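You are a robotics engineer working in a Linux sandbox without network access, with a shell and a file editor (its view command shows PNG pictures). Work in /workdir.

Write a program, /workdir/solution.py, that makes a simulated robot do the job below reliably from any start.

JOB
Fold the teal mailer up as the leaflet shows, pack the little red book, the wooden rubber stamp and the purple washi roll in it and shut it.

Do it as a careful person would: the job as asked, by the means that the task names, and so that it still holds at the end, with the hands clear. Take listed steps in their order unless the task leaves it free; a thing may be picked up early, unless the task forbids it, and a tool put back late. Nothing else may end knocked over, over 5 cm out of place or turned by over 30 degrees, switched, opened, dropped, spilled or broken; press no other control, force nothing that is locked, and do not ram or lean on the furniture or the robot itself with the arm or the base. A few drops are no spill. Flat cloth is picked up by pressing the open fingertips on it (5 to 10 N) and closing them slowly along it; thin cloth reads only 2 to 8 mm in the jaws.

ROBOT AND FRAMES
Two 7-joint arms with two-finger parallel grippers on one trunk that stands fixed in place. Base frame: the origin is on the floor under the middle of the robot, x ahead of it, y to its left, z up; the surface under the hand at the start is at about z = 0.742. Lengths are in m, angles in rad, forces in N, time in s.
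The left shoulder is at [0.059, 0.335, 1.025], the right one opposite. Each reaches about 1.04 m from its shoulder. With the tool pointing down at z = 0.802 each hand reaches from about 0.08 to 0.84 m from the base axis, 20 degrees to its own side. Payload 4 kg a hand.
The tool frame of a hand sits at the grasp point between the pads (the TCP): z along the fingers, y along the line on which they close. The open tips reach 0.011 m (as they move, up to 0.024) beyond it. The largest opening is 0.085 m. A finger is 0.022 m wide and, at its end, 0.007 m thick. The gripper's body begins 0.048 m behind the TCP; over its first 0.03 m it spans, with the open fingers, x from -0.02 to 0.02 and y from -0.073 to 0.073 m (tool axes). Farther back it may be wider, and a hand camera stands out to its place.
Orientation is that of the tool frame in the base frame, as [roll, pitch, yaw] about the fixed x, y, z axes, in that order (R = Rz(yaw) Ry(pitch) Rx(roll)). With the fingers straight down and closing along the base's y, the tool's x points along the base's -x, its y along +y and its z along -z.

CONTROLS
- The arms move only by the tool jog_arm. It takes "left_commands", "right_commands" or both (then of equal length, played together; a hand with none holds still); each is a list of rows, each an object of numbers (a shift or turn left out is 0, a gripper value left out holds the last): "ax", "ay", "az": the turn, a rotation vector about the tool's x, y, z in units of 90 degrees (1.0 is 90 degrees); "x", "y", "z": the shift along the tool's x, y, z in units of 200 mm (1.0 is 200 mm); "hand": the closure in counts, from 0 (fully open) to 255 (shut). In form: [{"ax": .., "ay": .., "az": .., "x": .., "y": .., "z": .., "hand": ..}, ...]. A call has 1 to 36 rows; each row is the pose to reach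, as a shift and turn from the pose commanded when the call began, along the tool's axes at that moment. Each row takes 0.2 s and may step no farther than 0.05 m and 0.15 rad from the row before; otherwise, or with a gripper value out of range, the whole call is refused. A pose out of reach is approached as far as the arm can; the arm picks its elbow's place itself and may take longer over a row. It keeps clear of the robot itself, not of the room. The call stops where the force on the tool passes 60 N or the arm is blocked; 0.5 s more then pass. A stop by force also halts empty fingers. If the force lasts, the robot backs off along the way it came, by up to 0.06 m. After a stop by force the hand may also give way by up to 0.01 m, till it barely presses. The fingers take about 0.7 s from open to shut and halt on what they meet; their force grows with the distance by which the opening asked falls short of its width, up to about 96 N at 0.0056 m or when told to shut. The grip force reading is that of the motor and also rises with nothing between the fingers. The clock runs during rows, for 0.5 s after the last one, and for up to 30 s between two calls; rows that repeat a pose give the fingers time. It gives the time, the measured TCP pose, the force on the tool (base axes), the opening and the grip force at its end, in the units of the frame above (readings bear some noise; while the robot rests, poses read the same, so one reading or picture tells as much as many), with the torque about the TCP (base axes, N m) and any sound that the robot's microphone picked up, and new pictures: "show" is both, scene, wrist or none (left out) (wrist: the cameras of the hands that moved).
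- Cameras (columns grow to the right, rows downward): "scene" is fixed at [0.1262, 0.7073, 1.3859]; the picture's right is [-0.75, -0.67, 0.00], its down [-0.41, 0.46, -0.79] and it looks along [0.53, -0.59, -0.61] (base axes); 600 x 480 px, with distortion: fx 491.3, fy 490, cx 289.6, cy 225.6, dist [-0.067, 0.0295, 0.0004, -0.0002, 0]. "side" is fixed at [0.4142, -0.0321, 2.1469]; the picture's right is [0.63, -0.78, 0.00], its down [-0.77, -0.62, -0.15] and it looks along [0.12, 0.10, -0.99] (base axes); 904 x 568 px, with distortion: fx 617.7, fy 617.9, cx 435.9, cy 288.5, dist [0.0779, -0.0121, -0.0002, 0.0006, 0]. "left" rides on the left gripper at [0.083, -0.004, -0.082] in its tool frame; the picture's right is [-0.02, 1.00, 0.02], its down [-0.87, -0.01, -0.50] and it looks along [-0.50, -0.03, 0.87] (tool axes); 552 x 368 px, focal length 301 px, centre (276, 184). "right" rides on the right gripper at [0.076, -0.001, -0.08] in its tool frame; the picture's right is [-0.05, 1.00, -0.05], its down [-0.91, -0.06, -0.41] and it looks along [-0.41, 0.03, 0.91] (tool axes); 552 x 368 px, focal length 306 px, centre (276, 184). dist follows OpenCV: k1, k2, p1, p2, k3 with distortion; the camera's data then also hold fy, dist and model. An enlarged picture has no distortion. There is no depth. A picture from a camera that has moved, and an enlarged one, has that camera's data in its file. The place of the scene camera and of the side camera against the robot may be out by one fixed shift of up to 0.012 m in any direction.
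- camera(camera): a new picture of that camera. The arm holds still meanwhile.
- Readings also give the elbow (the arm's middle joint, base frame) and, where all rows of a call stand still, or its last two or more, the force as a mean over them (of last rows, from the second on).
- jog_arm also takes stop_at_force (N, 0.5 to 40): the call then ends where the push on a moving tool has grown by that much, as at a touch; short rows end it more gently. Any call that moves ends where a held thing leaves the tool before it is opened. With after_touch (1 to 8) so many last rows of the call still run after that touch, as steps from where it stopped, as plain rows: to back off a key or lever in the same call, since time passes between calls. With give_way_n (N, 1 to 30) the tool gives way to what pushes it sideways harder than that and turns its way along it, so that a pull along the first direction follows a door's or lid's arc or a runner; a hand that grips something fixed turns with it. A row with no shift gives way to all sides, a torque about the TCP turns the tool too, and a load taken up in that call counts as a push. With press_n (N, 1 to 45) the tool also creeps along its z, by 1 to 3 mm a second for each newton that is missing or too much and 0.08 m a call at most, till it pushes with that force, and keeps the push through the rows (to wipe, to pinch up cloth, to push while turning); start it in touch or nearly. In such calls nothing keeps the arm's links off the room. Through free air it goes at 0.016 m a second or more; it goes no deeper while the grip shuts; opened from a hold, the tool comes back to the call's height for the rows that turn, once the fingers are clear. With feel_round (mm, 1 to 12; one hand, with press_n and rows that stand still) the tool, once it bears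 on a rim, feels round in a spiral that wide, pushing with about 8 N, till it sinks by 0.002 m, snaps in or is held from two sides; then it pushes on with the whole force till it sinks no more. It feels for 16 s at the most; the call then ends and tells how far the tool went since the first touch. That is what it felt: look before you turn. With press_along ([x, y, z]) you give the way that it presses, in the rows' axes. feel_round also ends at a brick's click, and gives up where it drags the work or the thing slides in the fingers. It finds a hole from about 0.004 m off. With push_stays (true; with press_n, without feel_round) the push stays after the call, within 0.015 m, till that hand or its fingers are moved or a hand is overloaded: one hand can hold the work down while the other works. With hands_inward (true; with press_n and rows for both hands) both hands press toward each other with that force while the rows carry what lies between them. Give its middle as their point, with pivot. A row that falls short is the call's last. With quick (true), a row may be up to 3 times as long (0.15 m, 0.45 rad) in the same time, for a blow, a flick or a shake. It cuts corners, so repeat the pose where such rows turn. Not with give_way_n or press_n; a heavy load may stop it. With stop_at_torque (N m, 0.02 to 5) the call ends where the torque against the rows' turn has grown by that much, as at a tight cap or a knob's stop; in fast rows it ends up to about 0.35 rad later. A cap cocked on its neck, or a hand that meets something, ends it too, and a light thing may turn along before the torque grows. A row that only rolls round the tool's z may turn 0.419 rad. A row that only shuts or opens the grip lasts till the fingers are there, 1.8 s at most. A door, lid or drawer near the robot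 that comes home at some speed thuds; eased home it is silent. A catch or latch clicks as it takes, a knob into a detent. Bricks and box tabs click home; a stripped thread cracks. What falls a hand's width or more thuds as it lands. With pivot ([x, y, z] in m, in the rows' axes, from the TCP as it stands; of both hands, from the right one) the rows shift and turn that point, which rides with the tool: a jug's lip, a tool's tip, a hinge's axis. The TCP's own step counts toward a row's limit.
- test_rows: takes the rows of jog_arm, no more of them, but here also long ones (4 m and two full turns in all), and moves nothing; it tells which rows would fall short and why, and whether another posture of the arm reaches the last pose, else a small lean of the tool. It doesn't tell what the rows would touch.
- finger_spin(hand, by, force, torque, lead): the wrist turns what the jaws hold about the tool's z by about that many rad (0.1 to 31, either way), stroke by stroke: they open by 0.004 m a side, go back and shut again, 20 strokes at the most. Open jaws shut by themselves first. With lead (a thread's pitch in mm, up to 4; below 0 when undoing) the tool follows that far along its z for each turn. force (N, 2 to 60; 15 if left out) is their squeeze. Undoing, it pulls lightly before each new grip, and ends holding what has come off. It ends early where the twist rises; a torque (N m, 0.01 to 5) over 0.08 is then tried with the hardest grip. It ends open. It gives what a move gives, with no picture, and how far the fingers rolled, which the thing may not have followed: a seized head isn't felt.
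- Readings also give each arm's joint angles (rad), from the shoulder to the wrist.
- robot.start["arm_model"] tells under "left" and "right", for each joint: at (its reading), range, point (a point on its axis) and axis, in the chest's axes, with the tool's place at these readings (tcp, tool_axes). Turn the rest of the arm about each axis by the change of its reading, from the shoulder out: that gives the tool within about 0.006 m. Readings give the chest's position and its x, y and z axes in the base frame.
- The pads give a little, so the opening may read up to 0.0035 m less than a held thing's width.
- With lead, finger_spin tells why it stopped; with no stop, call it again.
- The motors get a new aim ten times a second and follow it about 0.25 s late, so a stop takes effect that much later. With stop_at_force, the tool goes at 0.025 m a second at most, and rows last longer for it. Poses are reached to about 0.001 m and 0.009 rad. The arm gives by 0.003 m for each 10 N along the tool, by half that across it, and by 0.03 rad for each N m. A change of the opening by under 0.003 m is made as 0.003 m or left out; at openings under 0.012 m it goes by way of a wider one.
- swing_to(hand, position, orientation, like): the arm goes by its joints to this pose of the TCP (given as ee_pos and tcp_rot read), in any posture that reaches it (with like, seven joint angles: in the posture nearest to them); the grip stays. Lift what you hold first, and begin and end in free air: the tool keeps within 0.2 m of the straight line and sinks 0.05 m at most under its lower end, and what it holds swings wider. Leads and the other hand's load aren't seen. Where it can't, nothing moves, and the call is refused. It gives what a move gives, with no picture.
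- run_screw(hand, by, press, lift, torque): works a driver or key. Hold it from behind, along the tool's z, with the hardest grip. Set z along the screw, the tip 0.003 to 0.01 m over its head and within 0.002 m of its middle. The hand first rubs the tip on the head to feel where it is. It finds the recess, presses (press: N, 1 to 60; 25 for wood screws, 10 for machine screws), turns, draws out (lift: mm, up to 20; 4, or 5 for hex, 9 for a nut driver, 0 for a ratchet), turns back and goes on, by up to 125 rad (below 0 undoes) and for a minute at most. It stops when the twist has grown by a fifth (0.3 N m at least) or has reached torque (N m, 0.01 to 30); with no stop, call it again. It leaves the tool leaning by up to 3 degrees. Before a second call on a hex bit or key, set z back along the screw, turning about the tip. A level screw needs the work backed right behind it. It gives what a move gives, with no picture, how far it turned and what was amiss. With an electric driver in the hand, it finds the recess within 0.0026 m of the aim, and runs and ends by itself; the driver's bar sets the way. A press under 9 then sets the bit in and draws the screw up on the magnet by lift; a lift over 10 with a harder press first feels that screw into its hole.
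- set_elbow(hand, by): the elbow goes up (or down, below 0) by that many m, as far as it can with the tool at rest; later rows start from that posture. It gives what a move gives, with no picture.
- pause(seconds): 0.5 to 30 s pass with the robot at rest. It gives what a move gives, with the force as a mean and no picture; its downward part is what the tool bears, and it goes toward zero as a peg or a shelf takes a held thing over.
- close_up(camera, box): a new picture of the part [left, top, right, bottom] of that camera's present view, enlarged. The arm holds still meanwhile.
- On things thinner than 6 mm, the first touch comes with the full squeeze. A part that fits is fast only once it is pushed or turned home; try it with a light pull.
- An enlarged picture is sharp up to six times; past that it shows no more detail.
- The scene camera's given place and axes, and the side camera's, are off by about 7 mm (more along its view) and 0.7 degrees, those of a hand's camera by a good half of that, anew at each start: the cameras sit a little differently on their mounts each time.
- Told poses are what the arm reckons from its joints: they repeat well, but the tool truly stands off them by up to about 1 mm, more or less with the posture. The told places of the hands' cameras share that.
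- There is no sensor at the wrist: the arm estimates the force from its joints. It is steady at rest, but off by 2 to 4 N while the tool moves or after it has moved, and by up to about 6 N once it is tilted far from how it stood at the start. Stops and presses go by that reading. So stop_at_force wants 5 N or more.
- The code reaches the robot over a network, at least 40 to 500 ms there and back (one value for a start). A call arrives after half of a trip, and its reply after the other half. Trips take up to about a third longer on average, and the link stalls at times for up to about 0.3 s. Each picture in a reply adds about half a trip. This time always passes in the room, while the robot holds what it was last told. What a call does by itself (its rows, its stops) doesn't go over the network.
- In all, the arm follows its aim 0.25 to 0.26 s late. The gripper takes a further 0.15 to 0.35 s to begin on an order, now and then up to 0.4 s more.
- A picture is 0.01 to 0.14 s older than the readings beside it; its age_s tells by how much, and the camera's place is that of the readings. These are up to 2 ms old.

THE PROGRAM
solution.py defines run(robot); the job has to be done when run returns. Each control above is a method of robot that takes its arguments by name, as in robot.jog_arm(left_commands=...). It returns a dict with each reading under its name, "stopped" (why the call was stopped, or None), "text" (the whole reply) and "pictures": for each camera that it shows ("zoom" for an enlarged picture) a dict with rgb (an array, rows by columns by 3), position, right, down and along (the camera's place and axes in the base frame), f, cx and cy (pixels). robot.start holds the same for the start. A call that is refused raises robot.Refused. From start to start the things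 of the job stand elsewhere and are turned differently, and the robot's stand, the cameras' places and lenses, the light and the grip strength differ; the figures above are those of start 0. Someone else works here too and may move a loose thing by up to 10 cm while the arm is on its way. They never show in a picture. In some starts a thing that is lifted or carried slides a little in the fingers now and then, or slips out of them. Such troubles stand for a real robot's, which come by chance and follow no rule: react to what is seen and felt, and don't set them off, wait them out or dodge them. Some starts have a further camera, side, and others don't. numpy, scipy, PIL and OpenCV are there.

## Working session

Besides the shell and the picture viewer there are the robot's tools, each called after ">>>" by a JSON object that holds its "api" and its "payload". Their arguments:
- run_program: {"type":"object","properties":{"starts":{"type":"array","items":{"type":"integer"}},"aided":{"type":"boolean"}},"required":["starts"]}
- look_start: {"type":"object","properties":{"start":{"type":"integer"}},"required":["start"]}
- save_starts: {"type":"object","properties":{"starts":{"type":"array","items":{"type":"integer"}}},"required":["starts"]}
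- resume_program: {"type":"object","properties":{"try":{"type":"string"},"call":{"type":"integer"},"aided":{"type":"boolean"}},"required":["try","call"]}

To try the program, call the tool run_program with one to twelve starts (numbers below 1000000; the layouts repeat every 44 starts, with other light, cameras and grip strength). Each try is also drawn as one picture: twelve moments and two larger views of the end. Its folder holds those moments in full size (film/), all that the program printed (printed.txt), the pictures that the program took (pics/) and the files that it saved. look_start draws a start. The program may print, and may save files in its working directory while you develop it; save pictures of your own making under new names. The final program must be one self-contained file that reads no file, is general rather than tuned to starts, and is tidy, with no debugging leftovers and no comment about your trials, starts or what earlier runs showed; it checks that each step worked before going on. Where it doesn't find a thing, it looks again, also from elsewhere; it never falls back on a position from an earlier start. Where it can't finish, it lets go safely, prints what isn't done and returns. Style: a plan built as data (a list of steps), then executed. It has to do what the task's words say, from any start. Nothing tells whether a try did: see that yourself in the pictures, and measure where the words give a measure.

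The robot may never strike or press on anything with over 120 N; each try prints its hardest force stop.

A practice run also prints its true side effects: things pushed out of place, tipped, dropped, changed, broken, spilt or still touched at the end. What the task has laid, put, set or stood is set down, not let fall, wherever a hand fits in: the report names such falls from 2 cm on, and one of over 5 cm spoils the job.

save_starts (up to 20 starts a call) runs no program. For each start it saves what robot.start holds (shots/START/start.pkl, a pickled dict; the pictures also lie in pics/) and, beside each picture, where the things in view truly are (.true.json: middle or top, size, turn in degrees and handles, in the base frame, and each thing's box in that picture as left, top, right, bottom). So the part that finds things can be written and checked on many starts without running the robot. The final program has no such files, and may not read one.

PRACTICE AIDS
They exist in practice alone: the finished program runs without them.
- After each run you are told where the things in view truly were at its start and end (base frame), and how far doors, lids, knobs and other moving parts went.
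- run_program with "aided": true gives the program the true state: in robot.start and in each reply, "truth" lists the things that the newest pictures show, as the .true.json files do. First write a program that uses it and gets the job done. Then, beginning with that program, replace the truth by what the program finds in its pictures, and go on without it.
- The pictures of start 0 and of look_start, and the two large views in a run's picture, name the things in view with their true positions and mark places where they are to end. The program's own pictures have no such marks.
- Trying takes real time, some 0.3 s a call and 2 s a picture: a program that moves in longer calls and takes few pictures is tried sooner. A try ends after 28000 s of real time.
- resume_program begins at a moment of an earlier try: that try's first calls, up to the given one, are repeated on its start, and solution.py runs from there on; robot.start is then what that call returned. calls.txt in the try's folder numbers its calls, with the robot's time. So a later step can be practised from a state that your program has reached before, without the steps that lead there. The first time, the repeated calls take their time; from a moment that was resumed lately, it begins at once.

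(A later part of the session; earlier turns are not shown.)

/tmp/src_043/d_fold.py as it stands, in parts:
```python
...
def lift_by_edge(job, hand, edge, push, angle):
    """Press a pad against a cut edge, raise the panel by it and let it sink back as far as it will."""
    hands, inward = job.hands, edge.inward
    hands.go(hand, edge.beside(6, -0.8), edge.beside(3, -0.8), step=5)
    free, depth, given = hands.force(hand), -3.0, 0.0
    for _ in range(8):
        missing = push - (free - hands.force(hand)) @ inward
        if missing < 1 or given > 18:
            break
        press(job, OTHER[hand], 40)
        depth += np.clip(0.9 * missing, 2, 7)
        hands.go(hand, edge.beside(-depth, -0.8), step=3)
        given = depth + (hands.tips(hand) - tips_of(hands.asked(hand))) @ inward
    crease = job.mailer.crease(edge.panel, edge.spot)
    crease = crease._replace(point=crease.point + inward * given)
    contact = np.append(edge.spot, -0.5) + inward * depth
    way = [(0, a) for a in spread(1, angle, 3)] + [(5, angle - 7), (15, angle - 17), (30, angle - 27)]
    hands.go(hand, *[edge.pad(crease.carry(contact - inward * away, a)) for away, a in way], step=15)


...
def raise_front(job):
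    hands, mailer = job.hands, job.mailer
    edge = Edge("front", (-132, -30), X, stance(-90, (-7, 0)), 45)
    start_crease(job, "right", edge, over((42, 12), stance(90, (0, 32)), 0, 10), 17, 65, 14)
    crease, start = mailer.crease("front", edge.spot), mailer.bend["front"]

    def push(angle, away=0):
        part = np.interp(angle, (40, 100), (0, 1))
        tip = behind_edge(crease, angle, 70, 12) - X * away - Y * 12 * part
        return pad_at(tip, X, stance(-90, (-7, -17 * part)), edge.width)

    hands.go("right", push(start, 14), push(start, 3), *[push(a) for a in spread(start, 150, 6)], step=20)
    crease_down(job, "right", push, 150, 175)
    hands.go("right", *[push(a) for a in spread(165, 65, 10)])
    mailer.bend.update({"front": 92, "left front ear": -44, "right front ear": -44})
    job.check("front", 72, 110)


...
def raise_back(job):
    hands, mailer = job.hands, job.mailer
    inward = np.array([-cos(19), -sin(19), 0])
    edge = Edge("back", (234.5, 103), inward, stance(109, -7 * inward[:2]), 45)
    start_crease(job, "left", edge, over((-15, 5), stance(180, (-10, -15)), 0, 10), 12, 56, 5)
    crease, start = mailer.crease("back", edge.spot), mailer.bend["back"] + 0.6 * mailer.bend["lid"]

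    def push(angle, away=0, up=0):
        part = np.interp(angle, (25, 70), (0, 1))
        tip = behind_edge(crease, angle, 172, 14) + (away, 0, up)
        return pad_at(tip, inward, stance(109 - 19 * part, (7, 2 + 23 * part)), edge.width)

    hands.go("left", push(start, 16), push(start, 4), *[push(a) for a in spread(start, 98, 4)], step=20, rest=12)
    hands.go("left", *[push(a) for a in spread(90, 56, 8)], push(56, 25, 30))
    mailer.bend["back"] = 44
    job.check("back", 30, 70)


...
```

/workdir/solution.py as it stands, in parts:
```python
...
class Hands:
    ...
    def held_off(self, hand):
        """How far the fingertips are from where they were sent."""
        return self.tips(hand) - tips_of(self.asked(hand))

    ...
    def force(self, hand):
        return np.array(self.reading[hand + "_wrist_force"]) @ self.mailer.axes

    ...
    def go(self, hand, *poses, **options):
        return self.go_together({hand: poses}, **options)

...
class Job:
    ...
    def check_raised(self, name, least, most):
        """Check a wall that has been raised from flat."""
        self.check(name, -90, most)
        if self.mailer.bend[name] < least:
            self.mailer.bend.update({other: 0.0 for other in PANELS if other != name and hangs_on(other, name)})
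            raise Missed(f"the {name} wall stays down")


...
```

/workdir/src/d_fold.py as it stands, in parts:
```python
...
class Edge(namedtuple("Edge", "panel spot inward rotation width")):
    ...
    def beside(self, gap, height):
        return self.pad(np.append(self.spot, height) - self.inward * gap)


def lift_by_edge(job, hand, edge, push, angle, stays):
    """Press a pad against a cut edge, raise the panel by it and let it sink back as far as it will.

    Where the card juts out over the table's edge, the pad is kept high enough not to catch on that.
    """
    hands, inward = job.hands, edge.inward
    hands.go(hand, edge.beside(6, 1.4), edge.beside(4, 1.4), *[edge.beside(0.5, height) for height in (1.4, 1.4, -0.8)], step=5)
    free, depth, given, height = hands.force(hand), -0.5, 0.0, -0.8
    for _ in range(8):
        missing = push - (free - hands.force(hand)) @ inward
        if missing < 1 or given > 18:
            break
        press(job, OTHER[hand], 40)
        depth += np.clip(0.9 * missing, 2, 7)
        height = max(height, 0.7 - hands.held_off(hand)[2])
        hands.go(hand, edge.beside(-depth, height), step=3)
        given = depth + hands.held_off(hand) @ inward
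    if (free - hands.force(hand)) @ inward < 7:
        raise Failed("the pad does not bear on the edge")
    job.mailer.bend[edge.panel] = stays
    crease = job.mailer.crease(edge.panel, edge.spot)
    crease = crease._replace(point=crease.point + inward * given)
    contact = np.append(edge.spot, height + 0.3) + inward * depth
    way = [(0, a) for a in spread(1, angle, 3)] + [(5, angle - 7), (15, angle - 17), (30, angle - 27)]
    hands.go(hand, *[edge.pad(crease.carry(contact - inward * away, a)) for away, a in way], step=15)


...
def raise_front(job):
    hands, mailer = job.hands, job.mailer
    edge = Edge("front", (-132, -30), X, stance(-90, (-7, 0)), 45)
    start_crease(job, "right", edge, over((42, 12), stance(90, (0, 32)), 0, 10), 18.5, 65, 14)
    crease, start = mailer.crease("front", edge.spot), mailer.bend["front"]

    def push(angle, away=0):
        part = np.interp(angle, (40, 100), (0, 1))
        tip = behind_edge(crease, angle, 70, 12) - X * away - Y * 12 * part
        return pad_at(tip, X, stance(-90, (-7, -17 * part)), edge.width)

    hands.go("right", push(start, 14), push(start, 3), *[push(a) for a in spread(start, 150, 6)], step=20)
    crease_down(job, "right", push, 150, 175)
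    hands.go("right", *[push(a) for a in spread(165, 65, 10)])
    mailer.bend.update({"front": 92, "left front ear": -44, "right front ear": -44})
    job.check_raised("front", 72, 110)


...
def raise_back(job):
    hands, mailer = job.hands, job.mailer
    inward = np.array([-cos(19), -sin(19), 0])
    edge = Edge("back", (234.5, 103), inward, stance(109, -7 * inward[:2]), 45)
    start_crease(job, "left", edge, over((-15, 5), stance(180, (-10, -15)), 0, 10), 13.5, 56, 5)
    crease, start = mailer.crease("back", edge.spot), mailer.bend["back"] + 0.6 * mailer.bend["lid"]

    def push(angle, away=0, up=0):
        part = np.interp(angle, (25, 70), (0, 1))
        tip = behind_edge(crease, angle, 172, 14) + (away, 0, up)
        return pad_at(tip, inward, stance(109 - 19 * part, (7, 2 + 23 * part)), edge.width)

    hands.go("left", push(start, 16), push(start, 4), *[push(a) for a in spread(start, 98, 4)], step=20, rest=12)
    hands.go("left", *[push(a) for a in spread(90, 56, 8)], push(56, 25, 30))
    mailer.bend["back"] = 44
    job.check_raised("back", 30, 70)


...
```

```bash
cd /workdir; dev/lifts '054*' 5 | cut -c1-260; dev/lifts '054*' 7 | cut -c1-300; dev/s 54 132 5 5 | sed 's/lift_by_edge//' | cut -c1-140 | head -18; for f in runs/053*/log.txt; do echo $f $(grep -o 'stamp([^)]*)' $f | tail -1) $(grep -o 'roll([^)]*)' $f | tail -1) ; done | sed 's/runs.//; s/.log.txt//'; grep -h -o 'back=[0-9]*\(\[[0-9]*\]\)\? lid=[0-9]*\(\[[0-9]*\]\)\?' runs/05[34]*/log.txt | awk -F'[=[ ]' '$2>25&&$2<50' | sort | head -5
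```

```text
106 L(0 -0 0) 1/-0 6/-1 8/-2 12/-3 14/-4 17/-4 2/-0 L(18 0 2)front=31 L(-10 -1 0) L(4 -2 1)front=96
132 L(1 -1 0) 1/0 6/-0 8/-1 13/-3 14/-3 17/-4 20/-5 1/-0 L(18 1 2)front=30 L(-9 -2 0) L(3 -2 2)front=95
138 L(0 -0 0) 1/0 7/-1 13/-2 15/-3 15/-4 15/-5 16/-5 15/-5 17/-5 2/0 L(11 1 2)front=33 L(1 0 -0)front=97
150 L(0 -0 0) 0/1 8/0 14/0 16/-1 19/-2 0/0 L(7 0 1)front=28 L(0 -1 0)front=98
176 L(1 -0 0) 0/0 6/-0 11/-2 14/-3 15/-4 16/-4 17/-4 1/-1 L(12 1 2)front=32 L(0 -0 0)front=98
69 L(0 -0 -0) 1/2 5/1 9/1 13/0 15/-0 16/-1 15/-1 18/-2 1/-0 L(11 1 2)front=26 L(-0 -1 1)front=97
106 L(-0 2 0) 1/2 1/4 1/4 2/4 L(0 0 -0) 2/2 7/1 14/2 17/4 2/1 L(-1 0 0) 0/2 9/2 15/6 20/6 23/7 2/1 L(-1 0 0)back=10[7] L(1 0 0)back=36
132 L(1 3 0) 2/1 11/2 16/4 1/-1 L(0 1 0) 1/2 9/2 17/5 0/-1 L(0 -0 0)back=11[9] L(0 -0 0)back=41[38]
138 L(-4 -0 0) 0/1 10/1 13/2 1/0 L(-0 -0 -0)back=10[6] L(0 0 0)back=38
150 L(-2 0 0) 2/3 1/4 2/4 2/4 L(0 0 0) 2/2 9/2 17/4 2/-1 L(1 0 -0)back=4[-0] 2/2 8/2 15/4 21/6 3/-0 L(0 -0 -0)back=11[6] L(0 0 0)back=37[33]
176 L(-5 0 0) 2/2 11/3 17/4 2/0 L(0 0 0)back=4[-0] 2/2 8/2 15/5 1/1 L(0 0 -0)back=11[8] L(0 0 0)back=40[37]
69 L(-1 5 0) 0/2 10/2 12/2 1/-0 L(-0 1 0) 1/2 9/2 13/4 18/5 1/-0 L(-1 -0 -0)back=11[8] L(1 -0 0)back=39[36]
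# 054_start132
== 5 raise the front wall
19 34s go_freely L(41.4 12.0 15.3) e(-0.6 0.1 -0.6) F(1 0 -1) w0.0 R(-117.4 -29.6 18.0) e(0.3 0.4 0.2) F(0 0 0) w45.3
20 35s hold_down L(42.0 11.6 8.4) e(-0.0 -0.2 15.4) F(-3 4 33) w0.0
21 36s press L(42.0 11.7 8.4) e(-0.1 -0.0 18.5) F(-5 5 40) w0.0
24 LOOK(1 -1 0) 0.99
25 39s  lF(-5 5 40) R(-111.0 -29.5 2.3) e(-0.8 0.4 0.3) F(-1 2 2) w45.3
26 40s  lF(-4 5 39) R(-107.0 -30.0 3.1) e(-3.7 0.0 -0.1) F(-6 -3 2) w45.6 g3
27 42s  lF(0 4 39) R(-102.4 -30.6 2.4) e(-5.9 -0.5 -1.2) F(-8 -2 1) w45.9 g4
28 43s  lF(3 4 37) R(-99.3 -30.8 2.1) e(-9.7 -0.7 -2.6) F(-13 -2 3) w46.5 g7
29 44s  lF(6 4 36) R(-95.7 -31.1 2.7) e(-11.2 -1.0 -3.4) F(-14 -3 1) w46.5 g8
30 45s press L(50.0 13.6 8.4) e(8.0 1.3 20.3) F(4 6 39) w0.0 rF(-14 -3 1)
31 46s  lF(7 4 38) R(-91.9 -31.5 3.0) e(-12.0 -1.3 -3.9) F(-17 -4 0) w46.5 g8
32 47s  lF(7 4 38) R(-91.9 -31.5 2.0) e(-13.9 -1.3 -5.4) F(-20 -5 1) w46.8 g10
33 54s  lF(8 6 38) R(-86.8 -29.9 61.2) e(-0.3 0.1 -0.0) F(1 0 0) w45.3
36 LOOK(18 1 2) 0.99 front=30
37 56s let_go L(22.7 10.6 23.2) e(-0.7 0.0 0.0) F(1 -1 -2) w0.0
38 57s go_freely L(41.9 12.4 15.8) e(-0.0 0.5 -0.0) F(1 0 0) w0.0
053_start106 stamp(-25 -28 12 -90) roll(27 -29 11 36)
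053_start113 stamp(-27 -27 12 90) roll(26 -31 11 -3)
053_start132
053_start138 stamp(-25 -28 12 89) roll(27 -30 12 28)
053_start144 stamp(-23 -28 12 90) roll(30 -30 11 -16)
053_start158 stamp(-24 -26 11 -90) roll(28 -29 11 10)
053_start49 stamp(-25 -27 12 -89) roll(26 -29 11 -14)
053_start54 stamp(-25 -28 11 90) roll(27 -31 11 22)
053_start65 stamp(-27 -25 11 90) roll(27 -30 10 37)
053_start69 stamp(-22 -27 11 -90) roll(29 -31 11 -2)
053_start72 stamp(-29 -27 12 -90) roll(23 -30 11 25)
053_start75 stamp(-21 -29 12 -90) roll(31 -29 11 9)
back=36 lid=15[18]
back=36[33] lid=17[22]
back=37[33] lid=12[19]
back=37[34] lid=13[19]
back=38 lid=13[16]
```

```bash
cd /workdir; python3 - <<'E'
def sub(f,a,b):
    s=open(f).read(); assert s.count(a)==1,(f,a,s.count(a)); open(f,'w').write(s.replace(a,b))
f='src/d_fold.py'
sub(f,'hands.go(hand, edge.beside(6, 1.4), edge.beside(4, 1.4), *[edge.beside(0.5, height) for height in (1.4, 1.4, -0.8)], step=5)','hands.go(hand, edge.beside(6, -0.8), edge.beside(3, -0.8), step=5)')
sub(f,'hands.force(hand), -0.5, 0.0, -0.8','hands.force(hand), -3.0, 0.0, -0.8')
sub(f,'''        depth += np.clip(0.9 * missing, 2, 7)
        height = max(height, 0.7 - hands.held_off(hand)[2])
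        hands.go(hand, edge.beside(-depth, height), step=3)
''','''        height, farther = max(height, 0.7 - hands.held_off(hand)[2]), np.clip(0.9 * missing, 2, 7)
        hands.go(hand, edge.beside(-depth, height), edge.beside(-depth - farther, height), step=3)
        depth += farther
''')
sub(f,'0, 10), 18.5, 65, 14)','0, 10), 17, 65, 14)')
sub(f,'0, 10), 13.5, 56, 5)','0, 10), 12, 56, 5)')
sub(f,'@ inward < 7:','@ inward < 6:')
sub(f,'job.check_raised("back", 30, 70)','job.check_raised("back", 25, 70)')
E
dev/final; cp solution.py dev/final_055.py
```

```text
unused def run
1728 lines 140 max width 0 over 140
```

>>> {"api": "run_program", "payload": {"starts": [220,194,182,157,186,188,197,161,162,164,183,165]}}

```text
start 220: the program ran to its end; ended at 643 s after 381 calls; force stops 0; side effects: none; picture: runs/055_start220/film.png
truly, at the start (base frame, m): teal mailer middle [0.489, 0.172, 0.743], turned -82.0 degrees; little red book middle [0.691, -0.164, 0.755], turned -112.0 degrees; teal mailer inside top [0.493, 0.172, 0.745], turned -82.0 degrees; wooden rubber stamp middle [0.609, -0.157, 0.756], turned -76.0 degrees; purple washi roll middle [0.526, -0.159, 0.755], turned 110.0 degrees; order board middle [0.607, -0.17, 0.748], turned -82.0 degrees; teal mailer left outer wall middle [0.471, 0.306, 0.743], turned to -0.0 degrees (shut 90.0, open 0.0); teal mailer right inner wall middle [0.518, -0.04, 0.743], turned to 0.0 degrees (shut 90.0, open 0.0); teal mailer left back ear middle [0.567, 0.305, 0.743], turned to 0.0 degrees (shut 90.0, open 0.0); teal mailer left wall top middle [0.466, 0.345, 0.743], turned to 0.0 degrees (shut 90.0, open 0.0); teal mailer left front ear middle [0.38, 0.28, 0.743], turned to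 -0.0 degrees (shut 90.0, open 0.0); teal mailer back wall middle [0.584, 0.185, 0.743], turned to -0.0 degrees (shut 90.0, open 0.0); teal mailer front wall middle [0.395, 0.159, 0.743], turned to -0.0 degrees (shut 90.0, open 0.0); teal mailer right wall top middle [0.513, -0.001, 0.743], turned to 0.0 degrees (shut 90.0, open 0.0); teal mailer left inner wall middle [0.461, 0.384, 0.743], turned to 0.0 degrees (shut 90.0, open 0.0); teal mailer right outer wall middle [0.507, 0.038, 0.743], turned to -0.0 degrees (shut 90.0, open 0.0)
truly, at the end (base frame, m): teal mailer middle [0.494, 0.2, 0.743], turned -90.0 degrees; little red book middle [0.495, 0.243, 0.752], turned -2.0 degrees; teal mailer inside top [0.498, 0.2, 0.745], turned -90.0 degrees; wooden rubber stamp middle [0.468, 0.171, 0.753], turned -90.0 degrees; purple washi roll middle [0.521, 0.169, 0.752], turned 140.0 degrees; teal mailer left wall top middle [0.493, 0.295, 0.816], turned to 87.5 degrees (shut 90.0, open 0.0); teal mailer right wall top middle [0.494, 0.104, 0.816], turned to 87.9 degrees (shut 90.0, open 0.0); teal mailer left lid wing middle [0.495, 0.285, 0.787], turned to 94.0 degrees (shut 90.0, open 0.0); teal mailer lid middle [0.494, 0.2, 0.814], turned to 91.5 degrees (shut 90.0, open 0.0); teal mailer left front ear middle [0.46, 0.294, 0.779], turned to 89.5 degrees (shut 90.0, open 0.0); teal mailer right back ear middle [0.526, 0.105, 0.778], turned to 89.5 degrees (shut 90.0, open 0.0); teal mailer left inner wall middle [0.493, 0.291, 0.78], turned to 92.0 degrees (shut 90.0, open 0.0); teal mailer left outer wall middle [0.493, 0.298, 0.78], turned to 89.6 degrees (shut 90.0, open 0.0); teal mailer right outer wall middle [0.494, 0.101, 0.78], turned to 89.6 degrees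 (shut 90.0, open 0.0); teal mailer right lid wing middle [0.496, 0.114, 0.787], turned to 91.9 degrees (shut 90.0, open 0.0); teal mailer right inner wall middle [0.494, 0.108, 0.78], turned to 91.6 degrees (shut 90.0, open 0.0)
truly, parts that move: teal mailer left outer wall turns from 90 (shut) to 0 (open) degrees: -0 at the start, -0 to 90.4 on the way, 89.6 at the end; teal mailer right inner wall turns from 90 (shut) to 0 (open) degrees: 0 at the start, 0 to 107 on the way, 91.6 at the end; teal mailer left back ear turns from 90 (shut) to 0 (open) degrees: 0 at the start, -78.8 to 166.2 on the way, 89.5 at the end; teal mailer left wall top turns from 90 (shut) to 0 (open) degrees: 0 at the start, 0 to 99 on the way, 87.5 at the end; teal mailer left front ear turns from 90 (shut) to 0 (open) degrees: -0 at the start, -78.9 to 170.5 on the way, 89.5 at the end; teal mailer back wall turns from 90 (shut) to 0 (open) degrees: -0 at the start, -0 to 163 on the way, 90.8 at the end; teal mailer front wall turns from 90 (shut) to 0 (open) degrees: -0 at the start, -0 to 161.6 on the way, 89.4 at the end; teal mailer right wall top turns from 90 (shut) to 0 (open) degrees: 0 at the start, -0.4 to 98.9 on the way, 87.9 at the end
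The mailer is folded, packed and shut.

start 194: the program ran to its end; ended at 751 s after 388 calls; force stops 0; side effects: none; picture: runs/055_start194/film.png
truly, at the start (base frame, m): teal mailer middle [0.576, 0.203, 0.75], turned -114.0 degrees; little red book middle [0.661, -0.212, 0.762], turned -91.0 degrees; teal mailer inside top [0.579, 0.201, 0.751], turned -114.0 degrees; wooden rubber stamp middle [0.589, -0.181, 0.763], turned 118.0 degrees; purple washi roll middle [0.515, -0.177, 0.762], turned -175.0 degrees; teal mailer front wall middle [0.488, 0.241, 0.75], turned to 0.0 degrees (shut 90.0, open 0.0); teal mailer right front ear middle [0.441, 0.13, 0.75], turned to -0.0 degrees (shut 90.0, open 0.0); teal mailer left front ear middle [0.538, 0.352, 0.75], turned to -0.0 degrees (shut 90.0, open 0.0); teal mailer right outer wall middle [0.521, 0.079, 0.75], turned to -0.0 degrees (shut 90.0, open 0.0); teal mailer left outer wall middle [0.63, 0.327, 0.75], turned to -0.0 degrees (shut 90.0, open 0.0); teal mailer back wall middle [0.663, 0.164, 0.75], turned to -0.0 degrees (shut 90.0, open 0.0); teal mailer right wall top middle [0.505, 0.043, 0.75], turned to 0.0 degrees (shut 90.0, open 0.0); teal mailer left wall top middle [0.646, 0.363, 0.75], turned to 0.0 degrees (shut 90.0, open 0.0); teal mailer right back ear middle [0.613, 0.054, 0.75], turned to 0.0 degrees (shut 90.0, open 0.0); teal mailer left back ear middle [0.711, 0.276, 0.75], turned to 0.0 degrees (shut 90.0, open 0.0); teal mailer right inner wall middle [0.489, 0.007, 0.75], turned to 0.0 degrees (shut 90.0, open 0.0)
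truly, at the end (base frame, m): teal mailer middle [0.504, 0.196, 0.75], turned -90.0 degrees; little red book middle [0.503, 0.247, 0.759], turned 178.0 degrees; wooden rubber stamp middle [0.475, 0.168, 0.76], turned -90.0 degrees; purple washi roll middle [0.531, 0.166, 0.759], turned -144.0 degrees; teal mailer left wall top middle [0.504, 0.291, 0.823], turned to 86.3 degrees (shut 90.0, open 0.0); teal mailer right wall top middle [0.505, 0.101, 0.823], turned to 86.6 degrees (shut 90.0, open 0.0); teal mailer left lid wing middle [0.506, 0.282, 0.793], turned to 93.4 degrees (shut 90.0, open 0.0); teal mailer right back ear middle [0.537, 0.101, 0.784], turned to 89.5 degrees (shut 90.0, open 0.0); teal mailer lid middle [0.505, 0.196, 0.82], turned to 91.5 degrees (shut 90.0, open 0.0); teal mailer left front ear middle [0.471, 0.291, 0.785], turned to 89.5 degrees (shut 90.0, open 0.0); teal mailer left inner wall middle [0.504, 0.288, 0.787], turned to 93.1 degrees (shut 90.0, open 0.0); teal mailer left outer wall middle [0.504, 0.295, 0.786], turned to 89.6 degrees (shut 90.0, open 0.0); teal mailer right outer wall middle [0.505, 0.098, 0.786], turned to 89.6 degrees (shut 90.0, open 0.0); teal mailer right lid wing middle [0.507, 0.111, 0.793], turned to 93.3 degrees (shut 90.0, open 0.0); teal mailer right inner wall middle [0.505, 0.105, 0.787], turned to 92.8 degrees (shut 90.0, open 0.0); teal mailer left back ear middle [0.536, 0.292, 0.784], turned to 89.5 degrees (shut 90.0, open 0.0)
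truly, parts that move: teal mailer front wall turns from 90 (shut) to 0 (open) degrees: 0 at the start, 0 to 161.4 on the way, 89.4 at the end; teal mailer right front ear turns from 90 (shut) to 0 (open) degrees: -0 at the start, -78.5 to 172 on the way, 89.5 at the end; teal mailer left front ear turns from 90 (shut) to 0 (open) degrees: -0 at the start, -78.5 to 171.9 on the way, 89.5 at the end; teal mailer right outer wall turns from 90 (shut) to 0 (open) degrees: -0 at the start, -0 to 90.4 on the way, 89.6 at the end; teal mailer left outer wall turns from 90 (shut) to 0 (open) degrees: -0 at the start, -0.1 to 90.3 on the way, 89.6 at the end; teal mailer back wall turns from 90 (shut) to 0 (open) degrees: -0 at the start, -0 to 162.8 on the way, 90.8 at the end; teal mailer right wall top turns from 90 (shut) to 0 (open) degrees: 0 at the start, -0.4 to 99.2 on the way, 86.6 at the end; teal mailer left wall top turns from 90 (shut) to 0 (open) degrees: 0 at the start, 0 to 98.9 on the way, 86.3 at the end
The mailer is folded, packed and shut.

start 182: the program ran to its end; ended at 698 s after 407 calls; force stops 0; side effects: none; picture: runs/055_start182/film.png
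truly, at the start (base frame, m): teal mailer middle [0.488, 0.225, 0.735], turned -90.0 degrees; little red book middle [0.645, -0.223, 0.747], turned 87.0 degrees; teal mailer inside top [0.492, 0.225, 0.736], turned -90.0 degrees; wooden rubber stamp middle [0.557, -0.21, 0.748], turned 165.0 degrees; purple washi roll middle [0.483, -0.219, 0.748], turned -2.0 degrees; teal mailer back wall middle [0.583, 0.225, 0.735], turned to -0.0 degrees (shut 90.0, open 0.0); teal mailer front wall middle [0.392, 0.226, 0.735], turned to -0.0 degrees (shut 90.0, open 0.0); teal mailer right outer wall middle [0.487, 0.09, 0.735], turned to -0.0 degrees (shut 90.0, open 0.0); order board middle [0.553, -0.229, 0.74], turned -94.0 degrees; teal mailer right back ear middle [0.581, 0.103, 0.735], turned to -0.0 degrees (shut 90.0, open 0.0); teal mailer left outer wall middle [0.489, 0.36, 0.735], turned to -0.0 degrees (shut 90.0, open 0.0); teal mailer right front ear middle [0.393, 0.105, 0.735], turned to -0.0 degrees (shut 90.0, open 0.0); teal mailer left back ear middle [0.583, 0.346, 0.735], turned to 0.0 degrees (shut 90.0, open 0.0); teal mailer right wall top middle [0.486, 0.05, 0.735], turned to 0.0 degrees (shut 90.0, open 0.0); teal mailer left front ear middle [0.394, 0.347, 0.735], turned to -0.0 degrees (shut 90.0, open 0.0); teal mailer lid middle [0.677, 0.224, 0.735], turned to -0.0 degrees (shut 90.0, open 0.0)
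truly, at the end (base frame, m): teal mailer middle [0.519, 0.201, 0.735], turned -92.0 degrees; little red book middle [0.522, 0.253, 0.744], turned -5.0 degrees; wooden rubber stamp middle [0.49, 0.175, 0.745], turned -92.0 degrees; purple washi roll middle [0.542, 0.17, 0.745], turned 26.0 degrees; teal mailer left wall top middle [0.523, 0.296, 0.808], turned to 87.3 degrees (shut 90.0, open 0.0); teal mailer right wall top middle [0.514, 0.106, 0.808], turned to 88.0 degrees (shut 90.0, open 0.0); teal mailer left lid wing middle [0.524, 0.286, 0.778], turned to 93.9 degrees (shut 90.0, open 0.0); teal mailer lid middle [0.519, 0.201, 0.805], turned to 91.4 degrees (shut 90.0, open 0.0); teal mailer left front ear middle [0.49, 0.297, 0.77], turned to 89.9 degrees (shut 90.0, open 0.0); teal mailer left inner wall middle [0.522, 0.292, 0.772], turned to 92.1 degrees (shut 90.0, open 0.0); teal mailer left outer wall middle [0.523, 0.3, 0.772], turned to 89.6 degrees (shut 90.0, open 0.0); teal mailer right outer wall middle [0.514, 0.103, 0.772], turned to 89.6 degrees (shut 90.0, open 0.0); teal mailer right lid wing middle [0.517, 0.116, 0.778], turned to 92.9 degrees (shut 90.0, open 0.0); teal mailer left back ear middle [0.555, 0.295, 0.77], turned to 89.6 degrees (shut 90.0, open 0.0); teal mailer right inner wall middle [0.515, 0.11, 0.772], turned to 91.4 degrees (shut 90.0, open 0.0); teal mailer front wall middle [0.459, 0.204, 0.771], turned to 89.4 degrees (shut 90.0, open 0.0)
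truly, parts that move: teal mailer back wall turns from 90 (shut) to 0 (open) degrees: -0 at the start, -0 to 161.9 on the way, 90.9 at the end; teal mailer front wall turns from 90 (shut) to 0 (open) degrees: -0 at the start, -0 to 161.4 on the way, 89.4 at the end; teal mailer right outer wall turns from 90 (shut) to 0 (open) degrees: -0 at the start, -0 to 90.4 on the way, 89.6 at the end; teal mailer right back ear turns from 90 (shut) to 0 (open) degrees: -0 at the start, -75.3 to 164.6 on the way, 89.5 at the end; teal mailer left outer wall turns from 90 (shut) to 0 (open) degrees: -0 at the start, -0 to 90.4 on the way, 89.6 at the end; teal mailer right front ear turns from 90 (shut) to 0 (open) degrees: -0 at the start, -78.5 to 172 on the way, 89.5 at the end; teal mailer left back ear turns from 90 (shut) to 0 (open) degrees: 0 at the start, -75.3 to 163.8 on the way, 89.6 at the end; teal mailer right wall top turns from 90 (shut) to 0 (open) degrees: 0 at the start, -0.2 to 99.2 on the way, 88 at the end
The mailer is folded, packed and shut.

start 157: the program ran to its end; ended at 751 s after 388 calls; force stops 0; side effects: none; picture: runs/055_start157/film.png
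truly, at the start (base frame, m): teal mailer middle [0.446, 0.297, 0.744], turned -77.0 degrees; little red book middle [0.575, -0.17, 0.757], turned -45.0 degrees; teal mailer inside top [0.45, 0.297, 0.746], turned -77.0 degrees; wooden rubber stamp middle [0.504, -0.123, 0.757], turned 11.0 degrees; purple washi roll middle [0.427, -0.131, 0.757], turned -33.0 degrees; teal mailer left back ear middle [0.511, 0.436, 0.744], turned to 0.0 degrees (shut 90.0, open 0.0); teal mailer back wall middle [0.539, 0.318, 0.744], turned to -0.0 degrees (shut 90.0, open 0.0); teal mailer left lid wing middle [0.605, 0.45, 0.744], turned to 0.0 degrees (shut 90.0, open 0.0); teal mailer lid middle [0.631, 0.338, 0.744], turned to -0.0 degrees (shut 90.0, open 0.0); teal mailer left outer wall middle [0.416, 0.428, 0.744], turned to -0.0 degrees (shut 90.0, open 0.0); order board middle [0.502, -0.149, 0.75], turned -96.0 degrees; teal mailer left wall top middle [0.407, 0.467, 0.744], turned to 0.0 degrees (shut 90.0, open 0.0); teal mailer left inner wall middle [0.399, 0.505, 0.744], turned to 0.0 degrees (shut 90.0, open 0.0); teal mailer tuck flap middle [0.719, 0.358, 0.744], turned to -0.0 degrees (shut 90.0, open 0.0); teal mailer right back ear middle [0.564, 0.199, 0.744], turned to 0.0 degrees (shut 90.0, open 0.0); teal mailer right lid wing middle [0.656, 0.227, 0.744], turned to 0.0 degrees (shut 90.0, open 0.0)
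truly, at the end (base frame, m): teal mailer middle [0.502, 0.201, 0.744], turned -90.0 degrees; little red book middle [0.506, 0.25, 0.754], turned -2.0 degrees; teal mailer inside top [0.506, 0.201, 0.746], turned -90.0 degrees; wooden rubber stamp middle [0.476, 0.173, 0.754], turned 89.0 degrees; purple washi roll middle [0.528, 0.17, 0.754], turned -3.0 degrees; teal mailer left wall top middle [0.503, 0.296, 0.818], turned to 88.5 degrees (shut 90.0, open 0.0); teal mailer right wall top middle [0.502, 0.106, 0.818], turned to 86.9 degrees (shut 90.0, open 0.0); teal mailer left lid wing middle [0.504, 0.287, 0.788], turned to 92.8 degrees (shut 90.0, open 0.0); teal mailer lid middle [0.503, 0.201, 0.815], turned to 91.5 degrees (shut 90.0, open 0.0); teal mailer left front ear middle [0.47, 0.296, 0.78], turned to 89.5 degrees (shut 90.0, open 0.0); teal mailer right back ear middle [0.534, 0.106, 0.779], turned to 89.5 degrees (shut 90.0, open 0.0); teal mailer left inner wall middle [0.503, 0.292, 0.782], turned to 90.9 degrees (shut 90.0, open 0.0); teal mailer left outer wall middle [0.503, 0.3, 0.781], turned to 89.6 degrees (shut 90.0, open 0.0); teal mailer right outer wall middle [0.502, 0.103, 0.781], turned to 89.6 degrees (shut 90.0, open 0.0); teal mailer right lid wing middle [0.504, 0.116, 0.788], turned to 93.7 degrees (shut 90.0, open 0.0); teal mailer left back ear middle [0.535, 0.296, 0.779], turned to 89.5 degrees (shut 90.0, open 0.0)
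truly, parts that move: teal mailer left back ear turns from 90 (shut) to 0 (open) degrees: 0 at the start, -78.8 to 165.6 on the way, 89.5 at the end; teal mailer back wall turns from 90 (shut) to 0 (open) degrees: -0 at the start, -0 to 163.2 on the way, 90.8 at the end; teal mailer left lid wing turns from 90 (shut) to 0 (open) degrees: 0 at the start, 0 to 158.4 on the way, 92.8 at the end; teal mailer lid turns from 90 (shut) to 0 (open) degrees: -0 at the start, -26.5 to 91.5 on the way, 91.5 at the end; teal mailer left outer wall turns from 90 (shut) to 0 (open) degrees: -0 at the start, -0 to 90.4 on the way, 89.6 at the end; teal mailer left wall top turns from 90 (shut) to 0 (open) degrees: 0 at the start, 0 to 98.9 on the way, 88.5 at the end; teal mailer left inner wall turns from 90 (shut) to 0 (open) degrees: 0 at the start, 0 to 107.8 on the way, 90.9 at the end; teal mailer tuck flap turns from 90 (shut) to 0 (open) degrees: -0 at the start, -2 to 120 on the way, 88.1 at the end
The mailer is folded, packed and shut.

start 186: the program ran to its end; ended at 716 s after 383 calls; force stops 0; side effects: none; picture: runs/055_start186/film.png
truly, at the start (base frame, m): teal mailer middle [0.549, 0.338, 0.745], turned -120.0 degrees; little red book middle [0.617, -0.069, 0.757], turned 22.0 degrees; teal mailer inside top [0.553, 0.336, 0.747], turned -120.0 degrees; wooden rubber stamp middle [0.54, -0.074, 0.758], turned -66.0 degrees; purple washi roll middle [0.43, -0.046, 0.758], turned -7.0 degrees; teal mailer left front ear middle [0.528, 0.49, 0.745], turned to -0.0 degrees (shut 90.0, open 0.0); teal mailer left outer wall middle [0.617, 0.455, 0.745], turned to -0.0 degrees (shut 90.0, open 0.0); teal mailer left wall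 top middle [0.636, 0.489, 0.745], turned to 0.0 degrees (shut 90.0, open 0.0); teal mailer front wall middle [0.467, 0.385, 0.745], turned to 0.0 degrees (shut 90.0, open 0.0); teal mailer left inner wall middle [0.656, 0.523, 0.745], turned to 0.0 degrees (shut 90.0, open 0.0); order board middle [0.533, -0.063, 0.751], turned -89.0 degrees; teal mailer right inner wall middle [0.443, 0.152, 0.745], turned to 0.0 degrees (shut 90.0, open 0.0); teal mailer left back ear middle [0.691, 0.396, 0.745], turned to 0.0 degrees (shut 90.0, open 0.0); teal mailer right wall top middle [0.462, 0.186, 0.745], turned to 0.0 degrees (shut 90.0, open 0.0); teal mailer back wall middle [0.632, 0.29, 0.745], turned to -0.0 degrees (shut 90.0, open 0.0); teal mailer right front ear middle [0.407, 0.279, 0.745], turned to -0.0 degrees (shut 90.0, open 0.0)
truly, at the end (base frame, m): teal mailer middle [0.497, 0.233, 0.745], turned -89.0 degrees; little red book middle [0.5, 0.278, 0.754], turned -179.0 degrees; teal mailer inside top [0.501, 0.233, 0.747], turned -89.0 degrees; wooden rubber stamp middle [0.472, 0.206, 0.755], turned 90.0 degrees; purple washi roll middle [0.523, 0.204, 0.755], turned 22.0 degrees; teal mailer left wall top middle [0.496, 0.328, 0.819], turned to 87.1 degrees (shut 90.0, open 0.0); teal mailer right wall top middle [0.498, 0.138, 0.819], turned to 86.5 degrees (shut 90.0, open 0.0); teal mailer left lid wing middle [0.498, 0.319, 0.789], turned to 92.7 degrees (shut 90.0, open 0.0); teal mailer right back ear middle [0.53, 0.138, 0.78], turned to 89.5 degrees (shut 90.0, open 0.0); teal mailer lid middle [0.497, 0.233, 0.816], turned to 91.5 degrees (shut 90.0, open 0.0); teal mailer left front ear middle [0.463, 0.328, 0.781], turned to 89.5 degrees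 (shut 90.0, open 0.0); teal mailer left inner wall middle [0.496, 0.324, 0.783], turned to 92.3 degrees (shut 90.0, open 0.0); teal mailer left outer wall middle [0.496, 0.332, 0.782], turned to 89.6 degrees (shut 90.0, open 0.0); teal mailer right outer wall middle [0.498, 0.134, 0.782], turned to 89.6 degrees (shut 90.0, open 0.0); teal mailer right lid wing middle [0.499, 0.148, 0.789], turned to 94.0 degrees (shut 90.0, open 0.0); teal mailer right inner wall middle [0.497, 0.142, 0.783], turned to 93.0 degrees (shut 90.0, open 0.0)
truly, parts that move: teal mailer left front ear turns from 90 (shut) to 0 (open) degrees: -0 at the start, -78.9 to 171.7 on the way, 89.5 at the end; teal mailer left outer wall turns from 90 (shut) to 0 (open) degrees: -0 at the start, -0 to 90.3 on the way, 89.6 at the end; teal mailer left wall top turns from 90 (shut) to 0 (open) degrees: 0 at the start, 0 to 98.5 on the way, 87.1 at the end; teal mailer front wall turns from 90 (shut) to 0 (open) degrees: 0 at the start, 0 to 161.6 on the way, 89.4 at the end; teal mailer left inner wall turns from 90 (shut) to 0 (open) degrees: 0 at the start, 0 to 106.1 on the way, 92.3 at the end; teal mailer right inner wall turns from 90 (shut) to 0 (open) degrees: 0 at the start, 0 to 110.4 on the way, 93 at the end; teal mailer left back ear turns from 90 (shut) to 0 (open) degrees: 0 at the start, -78.8 to 167.7 on the way, 89.5 at the end; teal mailer right wall top turns from 90 (shut) to 0 (open) degrees: 0 at the start, -0.4 to 99.2 on the way, 86.5 at the end
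The mailer is folded, packed and shut.

start 188: the program ran to its end; ended at 701 s after 395 calls; force stops 0; side effects: none; picture: runs/055_start188/film.png
truly, at the start (base frame, m): teal mailer middle [0.499, 0.275, 0.742], turned -54.0 degrees; little red book middle [0.536, -0.2, 0.754], turned -96.0 degrees; teal mailer inside top [0.502, 0.277, 0.743], turned -54.0 degrees; wooden rubber stamp middle [0.47, -0.193, 0.755], turned 90.0 degrees; purple washi roll middle [0.409, -0.179, 0.754], turned -54.0 degrees; order board middle [0.48, -0.196, 0.747], turned -97.0 degrees; teal mailer front wall middle [0.422, 0.219, 0.742], turned to 0.0 degrees (shut 90.0, open 0.0); teal mailer right outer wall middle [0.579, 0.166, 0.742], turned to -0.0 degrees (shut 90.0, open 0.0); teal mailer right front ear middle [0.495, 0.121, 0.742], turned to -0.0 degrees (shut 90.0, open 0.0); teal mailer right wall top middle [0.602, 0.134, 0.742], turned to 0.0 degrees (shut 90.0, open 0.0); teal mailer back wall middle [0.576, 0.332, 0.742], turned to -0.0 degrees (shut 90.0, open 0.0); teal mailer right back ear middle [0.646, 0.233, 0.742], turned to 0.0 degrees (shut 90.0, open 0.0); teal mailer right inner wall middle [0.625, 0.102, 0.742], turned to 0.0 degrees (shut 90.0, open 0.0); teal mailer left front ear middle [0.351, 0.317, 0.742], turned to -0.0 degrees (shut 90.0, open 0.0); folded red t-shirt middle [0.59, -0.426, 0.77]; teal mailer left outer wall middle [0.419, 0.384, 0.742], turned to -0.0 degrees (shut 90.0, open 0.0)
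truly, at the end (base frame, m): teal mailer middle [0.494, 0.198, 0.742], turned -88.0 degrees; little red book middle [0.497, 0.246, 0.751], turned 180.0 degrees; wooden rubber stamp middle [0.473, 0.172, 0.752], turned 92.0 degrees; purple washi roll middle [0.527, 0.171, 0.751], turned -21.0 degrees; teal mailer left wall top middle [0.491, 0.293, 0.815], turned to 87.3 degrees (shut 90.0, open 0.0); teal mailer right wall top middle [0.497, 0.102, 0.815], turned to 87.7 degrees (shut 90.0, open 0.0); teal mailer left lid wing middle [0.493, 0.283, 0.785], turned to 92.6 degrees (shut 90.0, open 0.0); teal mailer lid middle [0.495, 0.198, 0.813], turned to 91.5 degrees (shut 90.0, open 0.0); teal mailer right back ear middle [0.529, 0.104, 0.777], turned to 89.5 degrees (shut 90.0, open 0.0); teal mailer left front ear middle [0.459, 0.291, 0.777], turned to 90.0 degrees (shut 90.0, open 0.0); teal mailer left inner wall middle [0.491, 0.289, 0.779], turned to 92.1 degrees (shut 90.0, open 0.0); teal mailer left outer wall middle [0.491, 0.296, 0.779], turned to 89.7 degrees (shut 90.0, open 0.0); teal mailer right outer wall middle [0.497, 0.099, 0.779], turned to 89.6 degrees (shut 90.0, open 0.0); teal mailer right lid wing middle [0.499, 0.112, 0.785], turned to 93.2 degrees (shut 90.0, open 0.0); teal mailer right inner wall middle [0.497, 0.106, 0.779], turned to 91.7 degrees (shut 90.0, open 0.0); teal mailer left back ear middle [0.523, 0.293, 0.777], turned to 90.0 degrees (shut 90.0, open 0.0)
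truly, parts that move: teal mailer front wall turns from 90 (shut) to 0 (open) degrees: 0 at the start, 0 to 161.6 on the way, 89.4 at the end; teal mailer right outer wall turns from 90 (shut) to 0 (open) degrees: -0 at the start, -0 to 90.4 on the way, 89.6 at the end; teal mailer right front ear turns from 90 (shut) to 0 (open) degrees: -0 at the start, -78.9 to 172 on the way, 89.5 at the end; teal mailer right wall top turns from 90 (shut) to 0 (open) degrees: 0 at the start, -0.3 to 99 on the way, 87.7 at the end; teal mailer back wall turns from 90 (shut) to 0 (open) degrees: -0 at the start, -0 to 163 on the way, 90.8 at the end; teal mailer right back ear turns from 90 (shut) to 0 (open) degrees: 0 at the start, -78.8 to 166 on the way, 89.5 at the end; teal mailer right inner wall turns from 90 (shut) to 0 (open) degrees: 0 at the start, 0 to 103.9 on the way, 91.7 at the end; teal mailer left front ear turns from 90 (shut) to 0 (open) degrees: -0 at the start, -78.9 to 172 on the way, 90 at the end
The mailer is folded, packed and shut.

start 197: the program ran to its end; ended at 732 s after 399 calls; force stops 0; side effects: none; picture: runs/055_start197/film.png
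truly, at the start (base frame, m): teal mailer middle [0.491, 0.26, 0.745], turned -85.0 degrees; little red book middle [0.644, -0.165, 0.757], turned 71.0 degrees; teal mailer inside top [0.495, 0.26, 0.747], turned -85.0 degrees; wooden rubber stamp middle [0.546, -0.128, 0.758], turned 175.0 degrees; purple washi roll middle [0.48, -0.137, 0.757], turned 7.0 degrees; order board middle [0.558, -0.153, 0.75], turned -88.0 degrees; teal mailer right inner wall middle [0.511, 0.046, 0.745], turned to 0.0 degrees (shut 90.0, open 0.0); teal mailer front wall middle [0.397, 0.251, 0.745], turned to 0.0 degrees (shut 90.0, open 0.0); teal mailer back wall middle [0.587, 0.269, 0.745], turned to -0.0 degrees (shut 90.0, open 0.0); teal mailer left outer wall middle [0.479, 0.394, 0.745], turned to -0.0 degrees (shut 90.0, open 0.0); teal mailer left front ear middle [0.387, 0.372, 0.745], turned to -0.0 degrees (shut 90.0, open 0.0); teal mailer right wall top middle [0.508, 0.086, 0.745], turned to 0.0 degrees (shut 90.0, open 0.0); teal mailer right outer wall middle [0.504, 0.125, 0.745], turned to -0.0 degrees (shut 90.0, open 0.0); teal mailer right front ear middle [0.409, 0.13, 0.745], turned to -0.0 degrees (shut 90.0, open 0.0); teal mailer left back ear middle [0.574, 0.389, 0.745], turned to 0.0 degrees (shut 90.0, open 0.0); teal mailer left wall top middle [0.475, 0.434, 0.745], turned to 0.0 degrees (shut 90.0, open 0.0)
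truly, at the end (base frame, m): teal mailer middle [0.502, 0.204, 0.745], turned -91.0 degrees; little red book middle [0.506, 0.254, 0.755], turned 177.0 degrees; wooden rubber stamp middle [0.476, 0.176, 0.755], turned -91.0 degrees; purple washi roll middle [0.529, 0.172, 0.754], turned 36.0 degrees; teal mailer left wall top middle [0.503, 0.299, 0.818], turned to 93.4 degrees (shut 90.0, open 0.0); teal mailer right wall top middle [0.501, 0.108, 0.818], turned to 87.2 degrees (shut 90.0, open 0.0); teal mailer left lid wing middle [0.505, 0.29, 0.789], turned to 91.7 degrees (shut 90.0, open 0.0); teal mailer lid middle [0.503, 0.204, 0.816], turned to 91.5 degrees (shut 90.0, open 0.0); teal mailer left front ear middle [0.47, 0.299, 0.781], turned to 89.5 degrees (shut 90.0, open 0.0); teal mailer right back ear middle [0.533, 0.108, 0.78], turned to 89.5 degrees (shut 90.0, open 0.0); teal mailer left outer wall middle [0.503, 0.302, 0.782], turned to 89.6 degrees (shut 90.0, open 0.0); teal mailer left inner wall middle [0.503, 0.295, 0.782], turned to 86.0 degrees (shut 90.0, open 0.0); teal mailer right outer wall middle [0.501, 0.105, 0.782], turned to 89.6 degrees (shut 90.0, open 0.0); teal mailer right lid wing middle [0.503, 0.118, 0.789], turned to 93.7 degrees (shut 90.0, open 0.0); teal mailer left back ear middle [0.535, 0.298, 0.78], turned to 89.5 degrees (shut 90.0, open 0.0); teal mailer right inner wall middle [0.501, 0.112, 0.783], turned to 92.2 degrees (shut 90.0, open 0.0)
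truly, parts that move: teal mailer right inner wall turns from 90 (shut) to 0 (open) degrees: 0 at the start, 0 to 104.6 on the way, 92.2 at the end; teal mailer front wall turns from 90 (shut) to 0 (open) degrees: 0 at the start, 0 to 161.3 on the way, 89.5 at the end; teal mailer back wall turns from 90 (shut) to 0 (open) degrees: -0 at the start, -0 to 163 on the way, 90.8 at the end; teal mailer left outer wall turns from 90 (shut) to 0 (open) degrees: -0 at the start, -0 to 90.4 on the way, 89.6 at the end; teal mailer left front ear turns from 90 (shut) to 0 (open) degrees: -0 at the start, -78.2 to 171.8 on the way, 89.5 at the end; teal mailer right wall top turns from 90 (shut) to 0 (open) degrees: 0 at the start, -0.4 to 98.8 on the way, 87.2 at the end; teal mailer right outer wall turns from 90 (shut) to 0 (open) degrees: -0 at the start, -0 to 90.3 on the way, 89.6 at the end; teal mailer right front ear turns from 90 (shut) to 0 (open) degrees: -0 at the start, -78.2 to 170.7 on the way, 89.5 at the end
The mailer is folded, packed and shut.

start 161: the program ran to its end; ended at 706 s after 387 calls; force stops 0; side effects: none; picture: runs/055_start161/film.png
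truly, at the start (base frame, m): teal mailer middle [0.485, 0.314, 0.74], turned -82.0 degrees; little red book middle [0.62, -0.065, 0.752], turned 26.0 degrees; teal mailer inside top [0.489, 0.314, 0.741], turned -82.0 degrees; wooden rubber stamp middle [0.546, -0.1, 0.753], turned -51.0 degrees; purple washi roll middle [0.472, -0.06, 0.752], turned 144.0 degrees; order board middle [0.541, -0.074, 0.746], turned -84.0 degrees; teal mailer left outer wall middle [0.466, 0.447, 0.74], turned to -0.0 degrees (shut 90.0, open 0.0); teal mailer left wall top middle [0.461, 0.487, 0.74], turned to 0.0 degrees (shut 90.0, open 0.0); teal mailer left back ear middle [0.561, 0.447, 0.74], turned to 0.0 degrees (shut 90.0, open 0.0); teal mailer left front ear middle [0.375, 0.42, 0.74], turned to -0.0 degrees (shut 90.0, open 0.0); teal mailer left inner wall middle [0.455, 0.526, 0.74], turned to 0.0 degrees (shut 90.0, open 0.0); teal mailer back wall middle [0.58, 0.327, 0.74], turned to -0.0 degrees (shut 90.0, open 0.0); teal mailer front wall middle [0.391, 0.3, 0.74], turned to 0.0 degrees (shut 90.0, open 0.0); teal mailer right inner wall middle [0.516, 0.102, 0.74], turned to 0.0 degrees (shut 90.0, open 0.0); folded red t-shirt middle [0.752, -0.247, 0.768]; teal mailer left lid wing middle [0.657, 0.454, 0.74], turned to 0.0 degrees (shut 90.0, open 0.0)
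truly, at the end (base frame, m): teal mailer middle [0.492, 0.22, 0.74], turned -90.0 degrees; little red book middle [0.498, 0.265, 0.749], turned -180.0 degrees; teal mailer inside top [0.496, 0.22, 0.741], turned -90.0 degrees; wooden rubber stamp middle [0.47, 0.194, 0.75], turned 90.0 degrees; purple washi roll middle [0.522, 0.191, 0.749], turned 165.0 degrees; teal mailer left wall top middle [0.492, 0.315, 0.813], turned to 85.6 degrees (shut 90.0, open 0.0); teal mailer right wall top middle [0.493, 0.125, 0.813], turned to 88.0 degrees (shut 90.0, open 0.0); teal mailer left lid wing middle [0.494, 0.306, 0.783], turned to 92.4 degrees (shut 90.0, open 0.0); teal mailer lid middle [0.493, 0.22, 0.811], turned to 91.5 degrees (shut 90.0, open 0.0); teal mailer left front ear middle [0.459, 0.315, 0.775], turned to 89.5 degrees (shut 90.0, open 0.0); teal mailer left inner wall middle [0.492, 0.311, 0.778], turned to 93.8 degrees (shut 90.0, open 0.0); teal mailer right back ear middle [0.525, 0.125, 0.775], turned to 89.5 degrees (shut 90.0, open 0.0); teal mailer left outer wall middle [0.492, 0.318, 0.777], turned to 89.6 degrees (shut 90.0, open 0.0); teal mailer right outer wall middle [0.493, 0.121, 0.777], turned to 89.6 degrees (shut 90.0, open 0.0); teal mailer left back ear middle [0.524, 0.315, 0.775], turned to 89.5 degrees (shut 90.0, open 0.0); teal mailer right lid wing middle [0.494, 0.135, 0.783], turned to 93.8 degrees (shut 90.0, open 0.0)
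truly, parts that move: teal mailer left outer wall turns from 90 (shut) to 0 (open) degrees: -0 at the start, -0 to 90.4 on the way, 89.6 at the end; teal mailer left wall top turns from 90 (shut) to 0 (open) degrees: 0 at the start, 0 to 99.2 on the way, 85.6 at the end; teal mailer left back ear turns from 90 (shut) to 0 (open) degrees: 0 at the start, -78.8 to 163.4 on the way, 89.5 at the end; teal mailer left front ear turns from 90 (shut) to 0 (open) degrees: -0 at the start, -78 to 172 on the way, 89.5 at the end; teal mailer left inner wall turns from 90 (shut) to 0 (open) degrees: 0 at the start, 0 to 109.5 on the way, 93.8 at the end; teal mailer back wall turns from 90 (shut) to 0 (open) degrees: -0 at the start, -0 to 163 on the way, 90.8 at the end; teal mailer front wall turns from 90 (shut) to 0 (open) degrees: 0 at the start, 0 to 161.2 on the way, 89.5 at the end; teal mailer right inner wall turns from 90 (shut) to 0 (open) degrees: 0 at the start, 0 to 107.8 on the way, 91.4 at the end
The mailer is folded, packed and shut.

start 162: the program ran to its end; ended at 727 s after 381 calls; force stops 0; side effects: none; picture: runs/055_start162/film.png
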